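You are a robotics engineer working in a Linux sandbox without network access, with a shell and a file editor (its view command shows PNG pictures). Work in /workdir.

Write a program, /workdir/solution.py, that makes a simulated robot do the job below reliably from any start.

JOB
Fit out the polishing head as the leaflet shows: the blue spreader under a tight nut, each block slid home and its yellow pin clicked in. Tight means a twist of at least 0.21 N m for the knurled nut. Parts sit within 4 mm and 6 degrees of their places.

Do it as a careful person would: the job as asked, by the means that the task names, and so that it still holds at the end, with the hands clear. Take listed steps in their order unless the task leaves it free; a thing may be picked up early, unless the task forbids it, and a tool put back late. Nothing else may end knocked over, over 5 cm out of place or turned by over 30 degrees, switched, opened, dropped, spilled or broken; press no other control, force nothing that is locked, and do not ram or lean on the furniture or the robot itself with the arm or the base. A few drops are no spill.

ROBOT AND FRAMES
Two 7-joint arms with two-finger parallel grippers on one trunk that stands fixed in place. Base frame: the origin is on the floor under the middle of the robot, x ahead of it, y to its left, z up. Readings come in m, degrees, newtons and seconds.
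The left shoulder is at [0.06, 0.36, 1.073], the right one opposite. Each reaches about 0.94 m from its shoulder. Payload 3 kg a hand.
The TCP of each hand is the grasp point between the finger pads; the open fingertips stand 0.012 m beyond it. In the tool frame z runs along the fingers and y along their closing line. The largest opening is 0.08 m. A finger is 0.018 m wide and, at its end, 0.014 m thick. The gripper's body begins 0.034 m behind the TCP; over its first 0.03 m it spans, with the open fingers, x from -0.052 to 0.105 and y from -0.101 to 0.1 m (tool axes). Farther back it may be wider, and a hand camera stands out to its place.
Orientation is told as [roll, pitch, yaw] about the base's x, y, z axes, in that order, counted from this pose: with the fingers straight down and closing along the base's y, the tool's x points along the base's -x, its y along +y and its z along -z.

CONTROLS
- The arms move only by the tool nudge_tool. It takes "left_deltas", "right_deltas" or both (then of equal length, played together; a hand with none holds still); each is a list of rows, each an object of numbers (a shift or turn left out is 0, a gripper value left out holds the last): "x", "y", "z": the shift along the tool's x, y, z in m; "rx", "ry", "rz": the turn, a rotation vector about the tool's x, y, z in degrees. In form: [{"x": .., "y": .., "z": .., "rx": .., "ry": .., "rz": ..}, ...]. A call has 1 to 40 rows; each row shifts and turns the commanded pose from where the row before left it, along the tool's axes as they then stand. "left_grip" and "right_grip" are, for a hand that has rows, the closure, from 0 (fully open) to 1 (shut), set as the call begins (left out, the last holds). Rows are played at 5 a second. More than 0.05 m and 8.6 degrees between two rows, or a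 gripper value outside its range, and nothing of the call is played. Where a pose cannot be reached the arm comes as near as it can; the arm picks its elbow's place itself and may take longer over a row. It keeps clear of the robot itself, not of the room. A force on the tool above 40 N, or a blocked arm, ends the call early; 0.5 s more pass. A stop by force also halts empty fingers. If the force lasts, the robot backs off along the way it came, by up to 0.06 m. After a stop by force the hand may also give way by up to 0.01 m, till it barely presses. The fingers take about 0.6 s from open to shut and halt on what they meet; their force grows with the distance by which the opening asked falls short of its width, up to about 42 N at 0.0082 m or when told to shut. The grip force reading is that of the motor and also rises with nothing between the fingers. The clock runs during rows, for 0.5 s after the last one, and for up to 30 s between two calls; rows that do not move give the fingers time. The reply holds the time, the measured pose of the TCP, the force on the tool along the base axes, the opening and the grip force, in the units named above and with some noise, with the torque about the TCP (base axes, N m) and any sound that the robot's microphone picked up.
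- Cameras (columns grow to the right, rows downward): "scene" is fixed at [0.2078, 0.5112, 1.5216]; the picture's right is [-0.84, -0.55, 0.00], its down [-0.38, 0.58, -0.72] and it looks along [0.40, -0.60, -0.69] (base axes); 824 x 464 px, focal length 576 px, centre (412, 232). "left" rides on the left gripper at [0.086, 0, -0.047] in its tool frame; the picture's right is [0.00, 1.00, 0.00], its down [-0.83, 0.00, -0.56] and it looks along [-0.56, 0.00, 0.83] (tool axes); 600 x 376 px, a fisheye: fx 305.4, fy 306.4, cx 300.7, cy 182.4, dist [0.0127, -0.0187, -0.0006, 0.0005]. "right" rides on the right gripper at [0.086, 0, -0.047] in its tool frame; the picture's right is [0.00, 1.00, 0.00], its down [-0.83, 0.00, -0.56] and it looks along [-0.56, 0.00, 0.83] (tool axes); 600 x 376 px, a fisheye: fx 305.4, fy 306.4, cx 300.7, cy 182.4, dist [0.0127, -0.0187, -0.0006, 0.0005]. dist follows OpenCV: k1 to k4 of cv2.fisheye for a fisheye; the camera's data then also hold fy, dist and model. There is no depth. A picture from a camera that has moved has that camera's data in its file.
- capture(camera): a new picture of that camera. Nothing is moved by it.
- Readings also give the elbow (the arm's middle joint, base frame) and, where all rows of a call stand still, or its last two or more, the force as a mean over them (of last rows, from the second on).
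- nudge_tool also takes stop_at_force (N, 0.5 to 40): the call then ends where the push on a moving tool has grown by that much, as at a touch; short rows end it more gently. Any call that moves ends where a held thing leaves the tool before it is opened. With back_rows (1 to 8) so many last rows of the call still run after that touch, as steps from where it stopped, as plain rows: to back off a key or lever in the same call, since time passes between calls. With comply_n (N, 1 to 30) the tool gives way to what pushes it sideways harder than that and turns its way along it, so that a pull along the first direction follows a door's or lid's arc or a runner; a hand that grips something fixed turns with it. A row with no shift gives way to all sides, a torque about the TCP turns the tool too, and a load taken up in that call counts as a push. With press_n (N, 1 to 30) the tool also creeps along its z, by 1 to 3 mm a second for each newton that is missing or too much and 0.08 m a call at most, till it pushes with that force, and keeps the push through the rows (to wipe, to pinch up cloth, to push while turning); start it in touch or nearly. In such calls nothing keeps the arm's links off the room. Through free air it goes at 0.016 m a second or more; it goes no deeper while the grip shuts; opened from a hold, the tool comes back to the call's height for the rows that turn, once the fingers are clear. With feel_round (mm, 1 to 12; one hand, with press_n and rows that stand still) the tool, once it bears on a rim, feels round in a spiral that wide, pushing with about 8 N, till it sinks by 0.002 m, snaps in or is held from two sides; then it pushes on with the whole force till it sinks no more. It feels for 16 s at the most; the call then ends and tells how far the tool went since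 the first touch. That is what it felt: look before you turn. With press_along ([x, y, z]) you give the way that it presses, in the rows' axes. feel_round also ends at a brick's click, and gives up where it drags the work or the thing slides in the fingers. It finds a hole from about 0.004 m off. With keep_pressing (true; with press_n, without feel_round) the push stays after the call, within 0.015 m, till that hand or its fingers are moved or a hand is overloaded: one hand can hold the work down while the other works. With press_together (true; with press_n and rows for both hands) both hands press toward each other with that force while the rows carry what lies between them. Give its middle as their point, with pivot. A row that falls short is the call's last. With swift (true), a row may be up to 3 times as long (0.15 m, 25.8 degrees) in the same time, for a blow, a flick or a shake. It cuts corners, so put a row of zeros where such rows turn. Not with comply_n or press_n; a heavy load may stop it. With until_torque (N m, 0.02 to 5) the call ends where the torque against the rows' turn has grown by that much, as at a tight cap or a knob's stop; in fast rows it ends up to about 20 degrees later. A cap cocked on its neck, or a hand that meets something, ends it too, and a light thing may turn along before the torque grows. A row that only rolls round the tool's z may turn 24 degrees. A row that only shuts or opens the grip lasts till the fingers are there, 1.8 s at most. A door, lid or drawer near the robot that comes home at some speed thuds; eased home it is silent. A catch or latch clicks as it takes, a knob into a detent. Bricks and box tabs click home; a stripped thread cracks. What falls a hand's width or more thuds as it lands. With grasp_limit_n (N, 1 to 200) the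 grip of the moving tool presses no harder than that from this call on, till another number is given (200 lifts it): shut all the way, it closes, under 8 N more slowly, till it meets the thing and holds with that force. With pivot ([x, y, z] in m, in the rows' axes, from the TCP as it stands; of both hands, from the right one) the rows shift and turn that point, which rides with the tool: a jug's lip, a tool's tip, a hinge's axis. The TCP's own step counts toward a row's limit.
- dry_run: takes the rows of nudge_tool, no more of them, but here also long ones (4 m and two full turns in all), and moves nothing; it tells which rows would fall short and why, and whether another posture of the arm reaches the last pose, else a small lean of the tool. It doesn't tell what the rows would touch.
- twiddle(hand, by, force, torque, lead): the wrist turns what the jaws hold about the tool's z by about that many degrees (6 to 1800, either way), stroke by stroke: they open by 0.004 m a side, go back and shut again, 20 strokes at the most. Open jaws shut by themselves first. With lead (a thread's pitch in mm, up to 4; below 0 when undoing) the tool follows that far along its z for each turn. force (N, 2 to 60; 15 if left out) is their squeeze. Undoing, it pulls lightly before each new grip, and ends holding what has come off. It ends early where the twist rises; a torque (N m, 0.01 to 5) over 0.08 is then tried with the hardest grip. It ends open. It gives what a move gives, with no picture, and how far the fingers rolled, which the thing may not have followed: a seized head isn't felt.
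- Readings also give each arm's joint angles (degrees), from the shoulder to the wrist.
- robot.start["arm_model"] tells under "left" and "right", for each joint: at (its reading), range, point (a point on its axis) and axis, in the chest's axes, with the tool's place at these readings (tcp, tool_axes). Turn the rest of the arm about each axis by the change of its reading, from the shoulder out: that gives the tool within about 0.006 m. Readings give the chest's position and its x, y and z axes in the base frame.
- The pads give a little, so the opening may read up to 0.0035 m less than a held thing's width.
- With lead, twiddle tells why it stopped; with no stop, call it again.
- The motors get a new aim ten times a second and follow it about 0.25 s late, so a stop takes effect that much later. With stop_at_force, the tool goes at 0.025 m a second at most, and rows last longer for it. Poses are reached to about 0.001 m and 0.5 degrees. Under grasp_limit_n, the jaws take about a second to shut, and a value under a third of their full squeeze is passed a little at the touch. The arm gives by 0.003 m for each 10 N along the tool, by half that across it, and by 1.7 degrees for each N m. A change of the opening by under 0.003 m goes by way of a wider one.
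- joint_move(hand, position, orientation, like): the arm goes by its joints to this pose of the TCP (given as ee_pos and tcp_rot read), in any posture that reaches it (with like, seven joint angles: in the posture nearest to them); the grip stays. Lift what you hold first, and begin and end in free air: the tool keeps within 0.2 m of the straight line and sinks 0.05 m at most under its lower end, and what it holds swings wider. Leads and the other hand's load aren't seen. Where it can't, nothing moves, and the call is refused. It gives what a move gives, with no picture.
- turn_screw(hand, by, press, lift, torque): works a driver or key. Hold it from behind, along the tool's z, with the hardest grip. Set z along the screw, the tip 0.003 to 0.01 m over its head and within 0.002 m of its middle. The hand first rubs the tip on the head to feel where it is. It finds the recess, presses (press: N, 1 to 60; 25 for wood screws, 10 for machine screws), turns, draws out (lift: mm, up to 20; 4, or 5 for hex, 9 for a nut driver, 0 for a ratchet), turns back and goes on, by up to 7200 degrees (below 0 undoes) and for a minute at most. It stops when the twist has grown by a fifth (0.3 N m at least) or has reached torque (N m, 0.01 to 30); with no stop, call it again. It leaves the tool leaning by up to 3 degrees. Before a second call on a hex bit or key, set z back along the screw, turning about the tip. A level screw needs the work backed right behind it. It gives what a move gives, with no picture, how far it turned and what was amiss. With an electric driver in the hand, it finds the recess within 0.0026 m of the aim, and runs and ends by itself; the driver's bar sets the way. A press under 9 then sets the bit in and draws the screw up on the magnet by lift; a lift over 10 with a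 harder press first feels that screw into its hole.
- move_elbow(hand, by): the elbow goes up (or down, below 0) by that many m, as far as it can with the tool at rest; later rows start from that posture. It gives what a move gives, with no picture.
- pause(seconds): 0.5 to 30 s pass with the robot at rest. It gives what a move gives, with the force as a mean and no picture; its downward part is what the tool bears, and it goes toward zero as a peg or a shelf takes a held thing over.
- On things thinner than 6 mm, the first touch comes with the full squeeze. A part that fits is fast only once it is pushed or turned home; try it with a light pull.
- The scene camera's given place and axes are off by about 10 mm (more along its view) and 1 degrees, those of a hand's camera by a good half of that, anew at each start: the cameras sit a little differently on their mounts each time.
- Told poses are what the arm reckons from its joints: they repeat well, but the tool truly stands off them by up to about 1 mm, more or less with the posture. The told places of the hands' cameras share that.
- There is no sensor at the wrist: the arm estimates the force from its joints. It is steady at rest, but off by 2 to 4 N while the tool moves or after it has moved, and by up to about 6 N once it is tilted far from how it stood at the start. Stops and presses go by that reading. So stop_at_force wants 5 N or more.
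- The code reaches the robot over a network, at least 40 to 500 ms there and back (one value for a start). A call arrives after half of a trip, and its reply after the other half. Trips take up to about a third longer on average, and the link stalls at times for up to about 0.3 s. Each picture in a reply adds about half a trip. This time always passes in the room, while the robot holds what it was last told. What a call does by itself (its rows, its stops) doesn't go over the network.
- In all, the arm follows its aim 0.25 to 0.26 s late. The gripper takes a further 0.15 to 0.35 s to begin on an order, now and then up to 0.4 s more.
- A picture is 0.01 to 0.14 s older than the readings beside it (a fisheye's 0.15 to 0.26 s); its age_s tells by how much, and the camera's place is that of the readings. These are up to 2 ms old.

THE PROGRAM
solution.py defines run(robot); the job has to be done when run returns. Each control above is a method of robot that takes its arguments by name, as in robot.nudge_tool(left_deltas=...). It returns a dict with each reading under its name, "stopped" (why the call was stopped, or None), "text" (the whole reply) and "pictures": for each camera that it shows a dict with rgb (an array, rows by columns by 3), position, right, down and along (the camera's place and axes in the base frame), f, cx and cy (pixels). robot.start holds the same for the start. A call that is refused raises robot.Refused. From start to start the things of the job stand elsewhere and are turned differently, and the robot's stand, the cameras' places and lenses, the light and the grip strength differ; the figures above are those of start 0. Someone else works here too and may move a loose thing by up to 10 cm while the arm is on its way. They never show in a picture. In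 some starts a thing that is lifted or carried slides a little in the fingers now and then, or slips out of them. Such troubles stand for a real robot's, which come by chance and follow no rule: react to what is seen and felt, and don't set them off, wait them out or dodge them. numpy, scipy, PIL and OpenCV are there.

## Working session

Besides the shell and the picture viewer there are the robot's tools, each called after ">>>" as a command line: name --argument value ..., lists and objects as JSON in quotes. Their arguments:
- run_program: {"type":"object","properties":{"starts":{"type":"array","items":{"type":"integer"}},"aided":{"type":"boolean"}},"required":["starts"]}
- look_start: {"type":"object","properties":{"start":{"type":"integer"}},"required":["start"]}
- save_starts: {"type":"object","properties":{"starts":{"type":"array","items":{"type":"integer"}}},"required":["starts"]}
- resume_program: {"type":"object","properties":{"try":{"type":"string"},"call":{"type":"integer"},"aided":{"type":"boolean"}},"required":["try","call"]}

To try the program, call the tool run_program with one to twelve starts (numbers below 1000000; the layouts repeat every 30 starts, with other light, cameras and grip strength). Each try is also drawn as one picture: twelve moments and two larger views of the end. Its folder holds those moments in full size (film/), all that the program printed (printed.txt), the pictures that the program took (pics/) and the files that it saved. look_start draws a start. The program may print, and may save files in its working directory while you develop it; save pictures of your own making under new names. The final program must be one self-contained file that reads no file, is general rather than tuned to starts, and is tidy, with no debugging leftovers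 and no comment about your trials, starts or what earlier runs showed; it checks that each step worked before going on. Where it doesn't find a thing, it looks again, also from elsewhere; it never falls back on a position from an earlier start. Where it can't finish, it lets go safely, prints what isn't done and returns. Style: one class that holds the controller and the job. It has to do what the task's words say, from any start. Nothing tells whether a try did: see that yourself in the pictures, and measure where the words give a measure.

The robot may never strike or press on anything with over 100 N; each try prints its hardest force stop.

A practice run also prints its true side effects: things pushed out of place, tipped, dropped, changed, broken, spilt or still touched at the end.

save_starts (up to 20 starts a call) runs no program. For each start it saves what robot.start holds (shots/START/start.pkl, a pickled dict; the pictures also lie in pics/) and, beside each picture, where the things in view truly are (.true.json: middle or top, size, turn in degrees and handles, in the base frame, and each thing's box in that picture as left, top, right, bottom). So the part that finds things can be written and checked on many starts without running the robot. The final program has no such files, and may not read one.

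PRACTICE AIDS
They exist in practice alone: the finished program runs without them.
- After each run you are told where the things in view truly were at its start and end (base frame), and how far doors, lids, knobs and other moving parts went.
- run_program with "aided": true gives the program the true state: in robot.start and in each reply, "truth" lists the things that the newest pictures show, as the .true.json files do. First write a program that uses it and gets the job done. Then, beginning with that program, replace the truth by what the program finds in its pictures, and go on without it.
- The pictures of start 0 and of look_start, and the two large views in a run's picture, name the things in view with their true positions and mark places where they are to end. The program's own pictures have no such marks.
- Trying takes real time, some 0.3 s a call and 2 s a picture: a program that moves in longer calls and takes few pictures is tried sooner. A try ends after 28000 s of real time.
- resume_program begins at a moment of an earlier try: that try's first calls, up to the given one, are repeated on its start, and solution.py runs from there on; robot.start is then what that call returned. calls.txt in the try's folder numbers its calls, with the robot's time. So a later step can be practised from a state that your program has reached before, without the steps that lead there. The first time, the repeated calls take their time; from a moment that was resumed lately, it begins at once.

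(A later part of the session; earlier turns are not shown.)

```bash
cd /workdir/dev && wc -l part1.py part2.py && cat part1.py
```

```text
  593 part1.py
  871 part2.py
 1464 total
"""Fits out the polishing head: spreader, knurled nut, four abrasive blocks, four locking pins.

Lengths are in metres and angles in degrees. A pose of a hand is (TCP, yaw, lean): the tool is
turned by yaw about the vertical and leans about its closing line, the fingers towards the camera.
The place of a part is the middle of its underside; one that lies on its side is tilted towards its
yaw. A step that goes wrong raises RuntimeError.
"""
from functools import lru_cache
from itertools import product
from types import SimpleNamespace as Record

import cv2
import numpy as np
from scipy.optimize import least_squares
from scipy.spatial.transform import Rotation

DEBUG = False
UP = np.array([0.0, 0.0, 1.0])
HANDS = ("right", "left")
SIDE = {"right": 1.0, "left": -1.0}

# The bench and the head. Heights on the head count from the top of its disc.
BENCH_Z = 0.72
DISC_HEIGHT, DISC_RADIUS = 0.044, 0.105
HOLE_ORBIT, HOLE_RADIUS = 0.094, 0.0042
RAIL_INNER, RAIL_OUTER, RAIL_START, RAIL_END, RAIL_TOP = 0.0185, 0.0285, 0.030, 0.066, 0.009
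HUB_HALF, HUB_TOP, STUD_TOP = 0.030, 0.005, 0.022
BLOCK_ENTRY, BLOCK_HOME = 0.098, 0.057
PIN_SHANK = 0.013
LEAFLET_FOOT, LEAFLET_SLOPE = 0.14, 35.0
CARRY_HEIGHT, HOVER = 0.118, 0.05
CAMERA = np.array([0.086, 0.0, -0.047])
NUT_TORQUE, NUT_STROKE, THREAD_PITCH, THREAD_LENGTH = 0.28, 240.0, 0.0015, 0.008


# ---- geometry

def heading(angle):
    """The level unit vector at an angle from the base's x."""
    a = np.radians(angle)
    return np.stack([np.cos(a), np.sin(a), np.zeros_like(a)], -1)


def bearing(vector):
    return float(np.degrees(np.arctan2(vector[1], vector[0])))


def wrap(angle, period=360.0):
    return (angle + period / 2) % period - period / 2


def ramp(value, low, high):
    return np.clip((value - low) / (high - low), 0.0, 1.0)


def turned(yaw=0.0, pitch=0.0, roll=0.0):
    (cy, cp, cr), (sy, sp, sr) = (f(np.radians([yaw, pitch, roll])) for f in (np.cos, np.sin))
    return np.array([[cy * cp, cy * sp * sr - sy * cr, cy * sp * cr + sy * sr],
                     [sy * cp, sy * sp * sr + cy * cr, sy * sp * cr - cy * sr],
                     [-sp, cp * sr, cp * cr]])


def tool_axes(yaw, lean, roll=0.0):
    return turned(yaw, lean, roll) * [-1.0, 1.0, -1.0]


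def flat_distance(a, b):
    return float(np.hypot(a[0] - b[0], a[1] - b[1]))


def ring(radius, z):
    return radius * heading(np.arange(0.0, 360.0, 15.0)) + z * UP


def rectangle(x, y, z):
    return np.array([[x, y, z], [-x, y, z], [-x, -y, z], [x, -y, z]])


def hole_places(centre, yaw):
    return centre + HOLE_ORBIT * heading(yaw + 90.0 * np.arange(4))


def fingertip_depth(lean):
    """How far the lowest edge of the fingers lies under the TCP."""
    return 0.012 * np.cos(np.radians(lean)) + 0.009 * abs(np.sin(np.radians(lean)))


@lru_cache(maxsize=None)
def hand_points(opening):
    """Points on the fingers, the gripper's body and its cameras in the tool frame, each with a margin."""
    points = []
    for z in np.linspace(0.012, -0.033, 16):
        thickness = np.interp(-z, [0.005, 0.02, 0.034], [0.0145, 0.023, 0.027])
        half = np.interp(-z, [0.005, 0.034], [0.009, 0.0105])
        points += [(x, side * (opening / 2 + y), z, 0.0)
                   for x, y, side in product((-half, 0, half), np.linspace(0, thickness, 4), (-1, 1))]
    body = [(-0.02, -0.034), (0.0, -0.034), (0.02, -0.034), (-0.03, -0.06), (0.03, -0.06)]
    front = [(0.075, -0.053), (0.086, -0.046), (0.097, -0.040), (0.112, -0.065)]
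    back = [(-0.053, -0.042), (-0.042, -0.042), (-0.03, -0.042), (-0.053, -0.065), (-0.053, -0.087)]
    for section, half, count in ((body, 0.1, 17), (front, 0.016, 3), (back, 0.045, 7)):
        points += [(x, y, z, 0.002) for (x, z), y in product(section, np.linspace(-half, half, count))]
    return np.array(points)


def gaps(points, columns):
    """Distances from points to upright columns (x, y, yaw, half length, half width, rounding, top)."""
    x, y, yaw, length, width, rounding, top = columns.T
    dx, dy, above = points[:, :1] - x, points[:, 1:2] - y, points[:, 2:3] - top
    c, s = np.cos(np.radians(yaw)), np.sin(np.radians(yaw))
    u, v = np.abs(dx * c + dy * s) - length + rounding, np.abs(dy * c - dx * s) - width + rounding
    aside = np.hypot(np.maximum(u, 0), np.maximum(v, 0)) + np.minimum(np.maximum(u, v), 0) - rounding
    return np.where((aside > 0) & (above > 0), np.hypot(aside, above), np.maximum(aside, above))


def in_sight(eye, points, columns):
    """Which of the points no column hides from an eye."""
    shares = np.minimum(np.arange(0.003, 0.12, 0.005) / np.linalg.norm(eye - points[0]), 0.9)
    rays = points[:, None] + shares[None, :, None] * (eye - points)[:, None]
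    near = columns[np.hypot(*(columns[:, :2] - points[0, :2]).T) - columns[:, 3] < 0.15]
    return (gaps(rays.reshape(-1, 3), near).min(1, initial=1.0) > -0.0005).reshape(len(points), -1).all(1)


# The loose things. hull: the convex shape that shows the colour. solids: columns as (half length,
# half width, rounding, top). rest: how high it stands over the bench. period: after how much it
# looks the same again. turns: the tool's yaws against the part, with the width between the pads.
# holds: where the fingertips' lowest edge may be, as (shift away from the camera, height).
KINDS = {
    "spreader": Record(colour="blue", hull=np.r_[ring(0.023, 0), ring(0.023, 0.003), ring(0.02, 0.009)],
                       solids=[(0.023, 0.023, 0.023, 0.009)], rest=0.0, period=45.0,
                       turns=[(turn, 0.046) for turn in range(0, 360, 45)],
                       holds=[(0.0, 0.0015), (0.006, 0.0015), (-0.006, 0.0015), (0.0, 0.004)],
                       leans=range(0, 31, 5), tilts={0: 0.0, 25: 0.08}),
    "nut": Record(colour="brass", hull=np.r_[ring(0.0148, 0.004), ring(0.0148, 0.016)],
                  solids=[(0.015, 0.015, 0.015, 0.016)], rest=0.0, period=None,
                  turns=[(turn, 0.030) for turn in range(0, 360, 5)],
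                  holds=[(0.0, 0.004), (0.0, 0.009), (0.006, 0.004), (-0.004, 0.009)],
                  leans=range(0, 36, 5), tilts={0: 0.0, 35: 0.08, 90: 0.03}),
    "block": Record(colour="brown", hull=np.r_[rectangle(0.021, 0.017, 0.0056), rectangle(0.021, 0.017, 0.034),
                                               rectangle(0.019, 0.015, 0.036)],
                    solids=[(0.028, 0.023, 0.003, 0.0056), (0.021, 0.017, 0.0, 0.035)], rest=0.0, period=180.0,
                    turns=[(0, 0.034), (90, 0.042), (180, 0.034), (270, 0.042)],
                    holds=[(0.0, 0.017), (0.0, 0.021), (0.0, 0.025)],
                    leans=range(0, 36, 5), tilts={0: 0.0, 30: 0.1, 103: 0.08}),
    "pin": Record(colour="yellow", hull=np.r_[ring(0.006, PIN_SHANK), ring(0.008, 0.021), ring(0.008, 0.036)],
                  solids=[(0.008, 0.008, 0.008, 0.036)], rest=0.009, period=None,
                  turns=[(turn, 0.016) for turn in range(0, 360, 10)],
                  holds=[(0.0, 0.022), (0.003, 0.022), (-0.003, 0.022), (0.0, 0.025)],
                  leans=range(0, 46, 5), tilts={0: 0.0, 45: 0.06, 90: 0.0, 135: 0.06, 180: 0.04}),
    "rack": Record(colour="tan", hull=np.r_[rectangle(0.085, 0.022, 0), rectangle(0.085, 0.022, 0.022)],
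                   solids=[(0.085, 0.022, 0.0, 0.022)], rest=0.0, period=180.0),
}
PIECES = {"pin": [(np.r_[ring(0.004, 0), ring(0.004, PIN_SHANK)], 0), (np.r_[ring(0.006, PIN_SHANK), ring(0.006, 0.02)], 1),
                  (np.r_[ring(0.008, 0.02), ring(0.008, 0.036)], 1)]}
COUNTS = {"spreader": 1, "nut": 1, "block": 4, "pin": 4}
LOOKALIKES = {"nut": ("pin", "rack"), "pin": ("nut",)}


def part(name, place, yaw=0.0, tilt=0.0, spin=0.0, **more):
    """A thing that is spun about its own axis, then tilted towards its yaw."""
    return Record(name=name, place=place, yaw=yaw, tilt=tilt, spin=spin, **more)


def is_same(thing, other):
    return thing.name == other.name and flat_distance(thing.place, other.place) < 0.012


def attitude(thing):
    return turned(thing.yaw, thing.tilt) @ turned(thing.spin)


def hull_of(thing):
    return thing.place + KINDS[thing.name].hull @ attitude(thing).T


def middle_of(thing):
    return hull_of(thing).mean(0)


def extent_of(thing):
    """The lowest and the highest corner of the box around a thing, against its place and yaw."""
    corners = [rectangle(length, width, z) for length, width, _, top in KINDS[thing.name].solids for z in (0.0, top)]
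    corners = np.concatenate(corners) @ attitude(changed(thing, yaw=0.0)).T
    return corners.min(0), corners.max(0)


def columns_of(thing):
    """The room that a thing takes up."""
    if thing.tilt:
        low, high = extent_of(thing)
        middle = thing.place + turned(thing.yaw) @ (low + high) / 2
        return [(*middle[:2], thing.yaw, *(high - low)[:2] / 2, 0.0, thing.place[2] + high[2])]
    return [(*thing.place[:2], thing.yaw, *solid[:3], thing.place[2] + solid[3]) for solid in KINDS[thing.name].solids]


def grasps(thing, seat):
    """The ways of holding a thing: the tool's lean and the TCP's place against the thing when it is upright.

    With a sweep, the fingers come down wide open beside the thing and draw it to the TCP as they shut.
    A tilted thing is held across its axis, the tool turned its way or the other way, or else by its ends.
    """
    def grasp(lean, offset, width, cost, turn=None, way=0, sweep=0):
        return Record(lean=lean, offset=tuple(offset), width=width, turn=turn, way=way,
                      sweep=sweep * (0.036 - width / 2), cost=cost + 25 * abs(sweep))

    kind, length = KINDS[thing.name], KINDS[thing.name].solids[-1][3]
    widths = sorted({width for _, width in kind.turns})
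    sweeps = [0] if seat.final or thing.name == "block" else [0, 1, -1]
    if not thing.tilt:
        for lean, (rank, (shift, height)), width, sweep in product(seat.leans or kind.leans, enumerate(kind.holds),
                                                                   widths, sweeps):
            if not (seat.leans and shift):
                yield grasp(lean, (shift, 0.0, height + fingertip_depth(lean)), width,
                            abs(lean) + 8 * min(rank, 2) + 10 * (width != widths[0]), sweep=sweep)
        return
    heights = (0.012,) if thing.tilt == 180 else (0.0, 0.005, 0.008)
    for lean, way, above, sweep in product(range(-25, 51, 5), (1, -1), heights, sweeps):
        cost, last_lean = 0.008 * lean ** 2 + 400 * above, lean - way * (thing.tilt - seat.tilt)
        if -55 <= last_lean <= 65:
            yield grasp(lean - way * thing.tilt, above * UP @ turned(pitch=way * thing.tilt) + 0.8 * length * UP,
                        widths[bool(thing.spin)], cost + 0.008 * last_lean ** 2, 90 - 90 * way, way, sweep)
        if thing.tilt == seat.tilt == 90:
            yield grasp(lean, (0.004 * sweep, -way * length / 2, above), length, cost + 20 + 10 * abs(sweep), 90 * way)


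def holding(grasp, spot, yaw, sweep=0.0):
    """The pose in which a grasp holds a part that is at a spot."""
    tilt = grasp.way * spot.tilt
    return spot.place + turned(yaw, tilt) @ np.add(grasp.offset, [0, sweep, 0]), yaw, grasp.lean + tilt


def eye_of(pose):
    return pose[0] + tool_axes(*pose[1:]) @ CAMERA


def raised(pose, height):
    return pose[0] + height * UP, pose[1], pose[2]


def changed(record, **fields):
    return Record(**{**vars(record), **fields})


# ---- pictures

def project(view, points):
    """The pixels of points in the base frame."""
    q = (np.asarray(points, float) - view.origin) @ view.axes
    r = np.hypot(q[..., 0], q[..., 1]) + 1e-12
    if view.dist is None:
        radius = r / np.maximum(q[..., 2], 1e-6)
    else:
        theta = np.arctan2(r, q[..., 2])
        radius = theta * np.polyval([*view.dist[::-1], 1.0], theta * theta)
    return view.centre + view.focal * q[..., :2] * (radius / r)[..., None]


def cast(view, pixels, z):
    """Where the rays through pixels meet the level z."""
    q = (np.asarray(pixels, float) - view.centre) / view.focal
    radius = np.hypot(q[..., 0], q[..., 1]) + 1e-12
    theta = np.arctan(radius)
    if view.dist is not None:
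        for _ in range(8):
            theta = radius / np.polyval([*view.dist[::-1], 1.0], theta * theta)
    ray = np.concatenate([q * (np.sin(theta) / radius)[..., None], np.cos(theta)[..., None]], -1) @ view.axes.T
    return view.origin + ray * (z - view.origin[2]) / np.minimum(ray[..., 2:], -1e-6)


def sample(image, pixels):
    """The image's values at an array (rows by columns by 2) of pixels."""
    pixels = pixels.astype(np.float32)
    return cv2.remap(image, pixels[..., 0], pixels[..., 1], cv2.INTER_LINEAR, borderMode=cv2.BORDER_REPLICATE)


def in_frame(view, pixels, border=2):
    rows, columns = view.rgb.shape[:2]
    u, v = pixels[..., 0], pixels[..., 1]
    return (u >= border) & (u <= columns - 1 - border) & (v >= border) & (v <= rows - 1 - border)


def remounted(view, mount):
    """The view with its camera shifted and turned on its mount."""
    return changed(view, origin=view.told_origin + view.told_axes @ mount[:3],
                   axes=view.told_axes @ Rotation.from_rotvec(mount[3:]).as_matrix())


def pixel_size(view, point):
    return np.linalg.norm(point - view.origin) / view.focal[0]


def log_colours(rgb):
    """For each pixel: red against green, green against blue, and brightness, as logarithms."""
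    level = np.log(cv2.GaussianBlur(rgb.astype(np.float32), (0, 0), 0.8) + 6)
    return np.dstack([level[..., :2] - level[..., 1:], level.mean(2)])


def colour_masks(rgb, neutral):
    """From 0 to 1, how far each pixel has the colours of the parts, of the rack and of the stone mat."""
    red, yellow, light = np.moveaxis(log_colours(rgb) - neutral, -1, 0)
    glint = ramp(rgb[..., 0].astype(np.float32), 235, 252)
    salmon = ramp(red - yellow, 0.08, 0.14) * ramp(red, 0.15, 0.22) * ramp(light, -0.4, -0.15)
    masks = {"blue": ramp(-yellow, 0.12, 0.3),
             "brass": ramp(yellow * (1 + 3 * glint), 0.15, 0.45),
             "yellow": ramp(yellow, 0.45, 0.75),
             "brown": ramp(red + yellow, 0.12, 0.3) * ramp(red - yellow, -0.1, -0.03) * (1 - salmon),
             "tan": ramp(yellow, 0.1, 0.26) * ramp(yellow - red, 0.02, 0.1),
             "salmon": salmon}
    return {name: mask.astype(np.float32) for name, mask in masks.items()}


def make_view(picture, mount, neutral):
    u, _, vt = np.linalg.svd(np.array([picture["right"], picture["down"], picture["along"]], float).T)
    view = Record(rgb=np.asarray(picture["rgb"]), told_axes=u @ vt,
                  told_origin=np.array(picture["position"], float),
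                  centre=np.array([picture["cx"], picture["cy"]], float),
                  focal=np.array([picture["f"], picture.get("fy", picture["f"])], float),
                  dist=np.array(picture["dist"], float) if picture.get("model") == "fisheye" else None)
    view.grey = view.rgb.astype(np.float32).mean(2)
    view.masks = colour_masks(view.rgb, neutral)
    view.blockers = np.zeros((0, 7))
    return remounted(view, mount)


def level_grid(xs, ys, z):
    return np.stack(np.broadcast_arrays(xs[:, None], ys[None, :], z), -1)


def match_head(view, xs, ys, z, yaws):
    """How well the pattern of the eight rails fits at each yaw and each place of a level grid."""
    cell = xs[1] - xs[0]
    half = int(0.072 / cell)
    pixels = project(view, level_grid(xs, ys, z))
    seen = in_frame(view, pixels).astype(np.uint8)
    red = sample(np.log(view.rgb[..., 0].astype(np.float32) + 8), pixels)
    red = np.minimum(red - cv2.GaussianBlur(red, (0, 0), 0.015 / cell), 0.3) * seen
    ticks = np.arange(-half, half + 1) * cell
    whole = cv2.erode(seen, np.ones((half, half), np.uint8))
    scores = []
    for yaw in yaws:
        local = np.abs(level_grid(ticks, ticks, 0.0) @ turned(yaw))[..., :2]
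        far, near = local.max(-1), local.min(-1)
        rails = (far > RAIL_START) & (far < RAIL_END) & (near > RAIL_INNER) & (near < RAIL_OUTER)
        pattern = -cv2.GaussianBlur(rails.astype(np.float32), (0, 0), 0.003 / cell)
        scores.append(np.pad(cv2.matchTemplate(red, pattern, cv2.TM_CCOEFF_NORMED), half) * whole)
    return np.array(scores)


def find_hole(view, guess, radius, reach):
    """The middle of a dark round hole in a level face within reach of a guess, or None."""
    cell = 0.0004
    ticks = np.arange(-int((reach + 2 * radius) / cell), int((reach + 2 * radius) / cell) + 1) * cell
    patch = np.log(8 + sample(view.grey, project(view, level_grid(guess[0] + ticks, guess[1] + ticks, guess[2]))))
    span = int(1.5 * radius / cell)
    offsets = np.arange(-span, span + 1) * cell
    r = np.hypot(offsets[:, None], offsets[None, :])
    inside, ring = (r < 0.85 * radius), (r > 1.15 * radius) & (r < 1.5 * radius)
    response = cv2.filter2D(patch, -1, (ring / ring.sum() - inside / inside.sum()).astype(np.float32))
    response[np.hypot(ticks[:, None], ticks[None, :]) > reach] = -np.inf
    i, j = np.unravel_index(np.argmax(response), response.shape)
    middle = np.array([guess[0] + ticks[i], guess[1] + ticks[j], guess[2]])
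    spokes = heading(np.arange(0.0, 360.0, 10.0))
    steps = np.linspace(0.5 * radius, 1.5 * radius, 41)
    for _ in range(2):
        pixels = project(view, middle + spokes[:, None] * steps[None, :, None])
        slope = np.gradient(cv2.GaussianBlur(sample(view.grey, pixels), (9, 1), 2), axis=1)
        weight = np.maximum(slope - 0.5 * slope.max(1, keepdims=True), 0) + 1e-12
        edge = (weight * steps).sum(1) / weight.sum(1)
        usable = in_frame(view, pixels[:, -1]) & (slope.max(1) > 0.25 * np.median(slope.max(1)))
        design = np.c_[spokes[:, :2], np.ones(len(spokes))]
        for limit in (0.25, 0.12, 0.12):
            if usable.sum() < 24:
                return None
            fit = np.linalg.lstsq(design[usable], edge[usable], rcond=None)[0]
            usable &= np.abs(design @ fit - edge) < limit * radius
        middle[:2] += fit[:2]
    clear = response[i, j] > 0.15 and usable.sum() >= 26 and abs(fit[2] / radius - 1) < 0.2
    return middle if clear else None


def outline(view, hull, place, axes, count=72):
    """Points of a convex part along its outline in a picture; their pixels and normals; which are in sight."""
    pixels = project(view, place + hull @ axes.T)
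    order = cv2.convexHull(pixels.astype(np.float32), returnPoints=False)[:, 0]
    order = np.r_[order, order[0]]
    sides = np.diff(pixels[order], axis=0)
    run = np.r_[0, np.cumsum(np.hypot(*sides.T) + 1e-9)]
    along = (np.arange(count) + 0.5) * run[-1] / count
    points = np.stack([np.interp(along, run, column) for column in hull[order].T], -1)
    normals = sides[np.searchsorted(run, along) - 1] @ np.array([[0, -1], [1, 0]])
    spots = place + points @ axes.T
    return (points, project(view, spots), normals / (np.hypot(*normals.T)[:, None] + 1e-9),
            in_sight(view.origin, spots, view.blockers))


def likeness(view, kind, place, axes):
    """From 0 to 1, how well the part's colour fills its outline and ends there, as far as it is in sight."""
    _, pixels, normals, shown = outline(view, kind.hull, place, axes)
    if not shown.any():
        return 0.0
    margin = max(2.0, 0.002 / pixel_size(view, place))
    middle = pixels[shown].mean(0)
    probes = np.array([pixels + margin * normals, pixels - margin * normals, middle + 0.65 * (pixels - middle)])
    outside, inside, core = (sample(view.masks[kind.colour], probes) * in_frame(view, probes[0]))[:, shown]
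    return float(np.mean(inside * (1 - outside)) * (0.5 + 0.5 * core.mean()) * ramp(shown.mean(), 0.1, 0.5))


def colour_edges(view, kind, place, axes, reach):
    """Where the part's colour ends near its outline: points of the part, normals, and the edge's pixels."""
    points, pixels, normals, shown = outline(view, kind.hull, place, axes)
    steps = np.linspace(-1, 1, 41) * max(3.0, reach / pixel_size(view, place))
    probes = pixels[:, None] + steps[None, :, None] * normals[:, None]
    profile = sample(view.masks[kind.colour], probes) - 0.5
    falls = (profile[:, :-1] > 0) & (profile[:, 1:] <= 0) & in_frame(view, probes[:, 1:])
    found = np.flatnonzero(falls.any(1) & shown)
    at = np.argmin(np.where(falls, np.abs(steps[:-1]), np.inf), axis=1)[found]
    before, after = profile[found, at], profile[found, at + 1]
    offsets = steps[at] + (steps[1] - steps[0]) * before / (before - after)
    return points[found], normals[found], pixels[found] + offsets[:, None] * normals[found]


def overlap(view, thing):
    """From 0 to 1, how well a drawing of a thing covers the patch of its colour, as far as that is in sight."""
    kind, middle = KINDS[thing.name], middle_of(thing)
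    cell = np.linalg.norm(np.ptp(kind.hull, axis=0)) / 40 / pixel_size(view, middle)
    corner = project(view, middle) - 24 * cell
    pixels = corner + cell * np.stack(np.meshgrid(np.arange(48), np.arange(48)), -1)
    pieces = [(thing.place + hull @ attitude(thing).T, coloured) for hull, coloured in PIECES.get(thing.name, [(kind.hull, 1)])]
    drawing = np.zeros((192, 192), np.float32)
    for points, coloured in sorted(pieces, key=lambda piece: -np.linalg.norm(piece[0].mean(0) - view.origin)):
        cv2.fillConvexPoly(drawing, cv2.convexHull(np.int32(4 * (project(view, points) - corner) / cell + 2)), coloured)
    drawing, seen = cv2.resize(drawing, (48, 48), interpolation=cv2.INTER_AREA), sample(view.masks[kind.colour], pixels)
    near = (cv2.dilate(drawing, np.ones((9, 9))) > 0) & in_frame(view, pixels)
    if not near.any():
        return 0.0
    shown = in_sight(view.origin, cast(view, pixels[near], middle[2] + 0.004), view.blockers)
    both, either = (pick(drawing, seen)[near] @ shown for pick in (np.minimum, np.maximum))
    return float(both / max(either, 0.5 * drawing.sum()))


def fit_outline(views, kind, posed, spread):
    """Moves a part until its outline lies on the edge of its colour; posed makes a pose of the shifts."""
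    def misfit(x):
        place, axes = posed(x)
        errors = [np.sum((project(view, place + points @ axes.T) - edges) * normals, 1)
                  for view, (points, normals, edges) in zip(views, marks)]
        return np.concatenate([*errors, x / spread])

    shifts = np.zeros(len(spread))
    for reach in (0.008, 0.004, 0.002, 0.0015):
        marks = [colour_edges(view, kind, *posed(shifts), reach) for view in views]
        if sum(len(mark[0]) for mark in marks) >= 12:
            scale = max(0.7, 0.25 * reach / pixel_size(views[-1], posed(shifts)[0]))
            shifts = least_squares(misfit, shifts, loss="cauchy", f_scale=scale, x_scale=spread, max_nfev=8).x
    return shifts


def star(view, place):
    """How the spreader is turned, from the eight bright points of its star, and how clearly they show."""
    angles = np.arange(0.0, 360.0, 5.0)
    pixels = project(view, place + 0.009 * UP + np.array([0.017, 0.0185, 0.02])[:, None, None] * heading(angles))
    wave = np.mean(np.log(sample(view.grey, pixels) + 8).mean(0) * np.exp(8j * np.radians(angles)))
    return float(np.degrees(np.angle(wave)) / 8 - 5.6), abs(wave)


def exposure(view, thing):
    """The share of a thing's outline that is in sight."""
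    _, pixels, _, shown = outline(view, KINDS[thing.name].hull, thing.place, attitude(thing))
    return float(np.mean(shown & in_frame(view, pixels)))


def measure(views, guess, free_height=False):
    """A thing as the views show it near a guess."""
    def shifted(start, x):
        return changed(start, place=start.place + x[:3] * [1, 1, free_height], yaw=start.yaw + x[3] * turns)

    def fitted(start):
        def posed(x):
            return shifted(start, x).place, attitude(shifted(start, x))

        thing = shifted(start, fit_outline(views, kind, posed, np.array([0.02, 0.02, 0.005, 30.0])))
        return changed(thing, range=np.linalg.norm(thing.place - views[-1].origin),
                       score=min(likeness(view, kind, thing.place, attitude(thing)) for view in views))

    kind = KINDS[guess.name]
    turns = kind.period == 180 or guess.tilt % 180 != 0
    best = fitted(guess)
    if guess.name == "block" and not guess.tilt:
        best = max(best, fitted(changed(best, yaw=best.yaw + 90)), key=lambda thing: thing.score)
    if guess.name == "spreader" and not guess.tilt:
        best.yaw, best.star = star(views[-1], best.place)
    return best


def blobs(mask):
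    """The area and the middle of each solid patch of a mask."""
    solid = cv2.morphologyEx(mask.astype(np.uint8), cv2.MORPH_OPEN, np.ones((7, 7)))
    _, _, stats, centres = cv2.connectedComponentsWithStats(solid)
    return zip(stats[1:, cv2.CC_STAT_AREA], centres[1:])


def outline_area(view, kind, place):
    return cv2.contourArea(outline(view, kind.hull, place, np.eye(3))[1].astype(np.float32))


def traces(view, name, known, bench):
    """Where a part may lie: the patches of its colour that no known thing accounts for, the likeliest first."""
    kind = KINDS[name]
    mask = (view.masks[kind.colour] > 0.5).astype(np.uint8)
    for patch in cv2.findContours(mask, cv2.RETR_EXTERNAL, cv2.CHAIN_APPROX_SIMPLE)[0]:
        cv2.fillPoly(mask, [cv2.convexHull(patch) if name == "pin" else patch], 1)
    for thing in known:
        if thing.name in (name, *LOOKALIKES.get(name, ())):
            _, pixels, normals, _ = outline(view, KINDS[thing.name].hull, thing.place, attitude(thing))
            cv2.fillConvexPoly(mask, np.round(pixels + 3 * normals).astype(np.int32), 0)
    found = []
    for area, centre in blobs(mask):
        ray = np.array([cast(view, centre, z) for z in bench + np.arange(0.1, 0.0, -0.002)])
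        ground = ray[np.argmax(np.r_[gaps(ray[:-1], view.blockers).min(1) < 0, True]), 2]
        spot = cast(view, centre, ground + 0.5 * np.ptp(kind.hull[:, 2]))
        size = area / outline_area(view, kind, spot)
        if 0.3 < size < 1.8 and np.linalg.norm(spot - view.origin) < 0.45:
            found.append((abs(np.log(size)), spot))
    return [spot for _, spot in sorted(found, key=lambda pair: pair[0])]


def resting_height(thing, columns, bench):
    """Of the heights at which something near would bear a thing, the one nearest to its own."""
    low, _ = extent_of(thing)
    tops = columns[gaps(middle_of(thing)[None] * [1, 1, 0], columns)[0] < -low[1], 6]
    heights = np.r_[bench, tops] - low[2]
    if thing.name == "pin" and not thing.tilt:
        heights = np.r_[heights, tops - PIN_SHANK]
    return heights[np.argmin(np.abs(heights - thing.place[2] - 0.001))]


def locate(views, name, spot, bench):
    """A part that lies anyhow on the first view's line of sight through a spot, as all views show it."""
    def colour(point):
        probes = point + 0.6 * (kind.hull - kind.hull.mean(0))
        return sum(sample(view.masks[kind.colour], project(view, probes[None])).mean() for view in views)

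    def centred(yaw, tilt, spin):
        return part(name, middle - middle_of(part(name, np.zeros(3), yaw, tilt, spin)), yaw, tilt, spin)

    def rating(thing):
        return np.mean(sorted(overlap(view, thing) for view in views)[-3:])

    def drop(thing):
        return thing.place[2] - resting_height(thing, views[0].blockers, bench)

    kind = KINDS[name]
    line = np.array([cast(views[0], project(views[0], spot), z) for z in spot[2] + np.arange(-0.05, 0.05, 0.002)])
    weights = np.array([colour(point) for point in line])
    middle = np.average(line, axis=0, weights=np.maximum(weights - 0.9 * weights.max(), 0) + 1e-9)
    fits = []
    for tilt in kind.tilts:
        for spin in (0.0, 90.0) if name == "block" and tilt else (0.0,):
            first = max((centred(yaw, tilt, spin) for yaw in range(0, 360, 15)), key=rating)
            for start in (first, centred(first.yaw + 180, tilt, spin))[:2 if tilt % 180 else 1]:
                fits.append(measure(views, start, free_height=True))
    if DEBUG: print([(t.tilt, round(t.yaw), round(float(rating(t)), 2), round(float(drop(t)), 4)) for t in fits])
    best = max(fits, key=lambda fit: rating(fit) - kind.tilts[fit.tilt]
               - np.interp(drop(fit), [-0.05, -0.003, 0.003, 0.006], [1.0, 0.0, 0.0, 0.07]))
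    if abs(drop(best)) < 0.005:
        best = measure(views, changed(best, place=best.place - drop(best) * UP))
    return changed(best, score=rating(best))


def sag(view, thing):
    """How far below its place a view shows a thing that can only have slid straight down."""
    depths = np.arange(-0.003, 0.0141, 0.001)
    scores = np.array([likeness(view, KINDS[thing.name], thing.place - depth * UP, attitude(thing)) for depth in depths])
    return float(np.average(depths, weights=np.maximum(scores - 0.85 * scores.max(), 0) + 1e-9))


def detect(view, bench):
    """The things that stand upright on the bench in a view."""
    found = []
    for name, kind in KINDS.items():
        height = kind.hull[:, 2].mean()
        for area, centre in blobs(view.masks[kind.colour] > 0.5):
            place = cast(view, centre, bench + kind.rest + height) - height * UP
            if np.linalg.norm(place - view.origin) > 0.5 or not 0.4 < area / outline_area(view, kind, place) < 1.6:
                continue
            yaws = np.arange(0.0, 180.0, 9.0) if kind.period == 180 else [0.0]
            yaw = max(yaws, key=lambda yaw: likeness(view, kind, place, turned(yaw)))
            thing = measure([view], part(name, place, yaw, pixel=centre))
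            if thing.score > (0.5 if name in ("rack", "spreader") else 0.65):
                found.append(thing)
    return [thing for thing in found if thing.name == "rack" or
            not any(other.score > thing.score and np.hypot(*(other.pixel - thing.pixel)) < 6 for other in found)]
```

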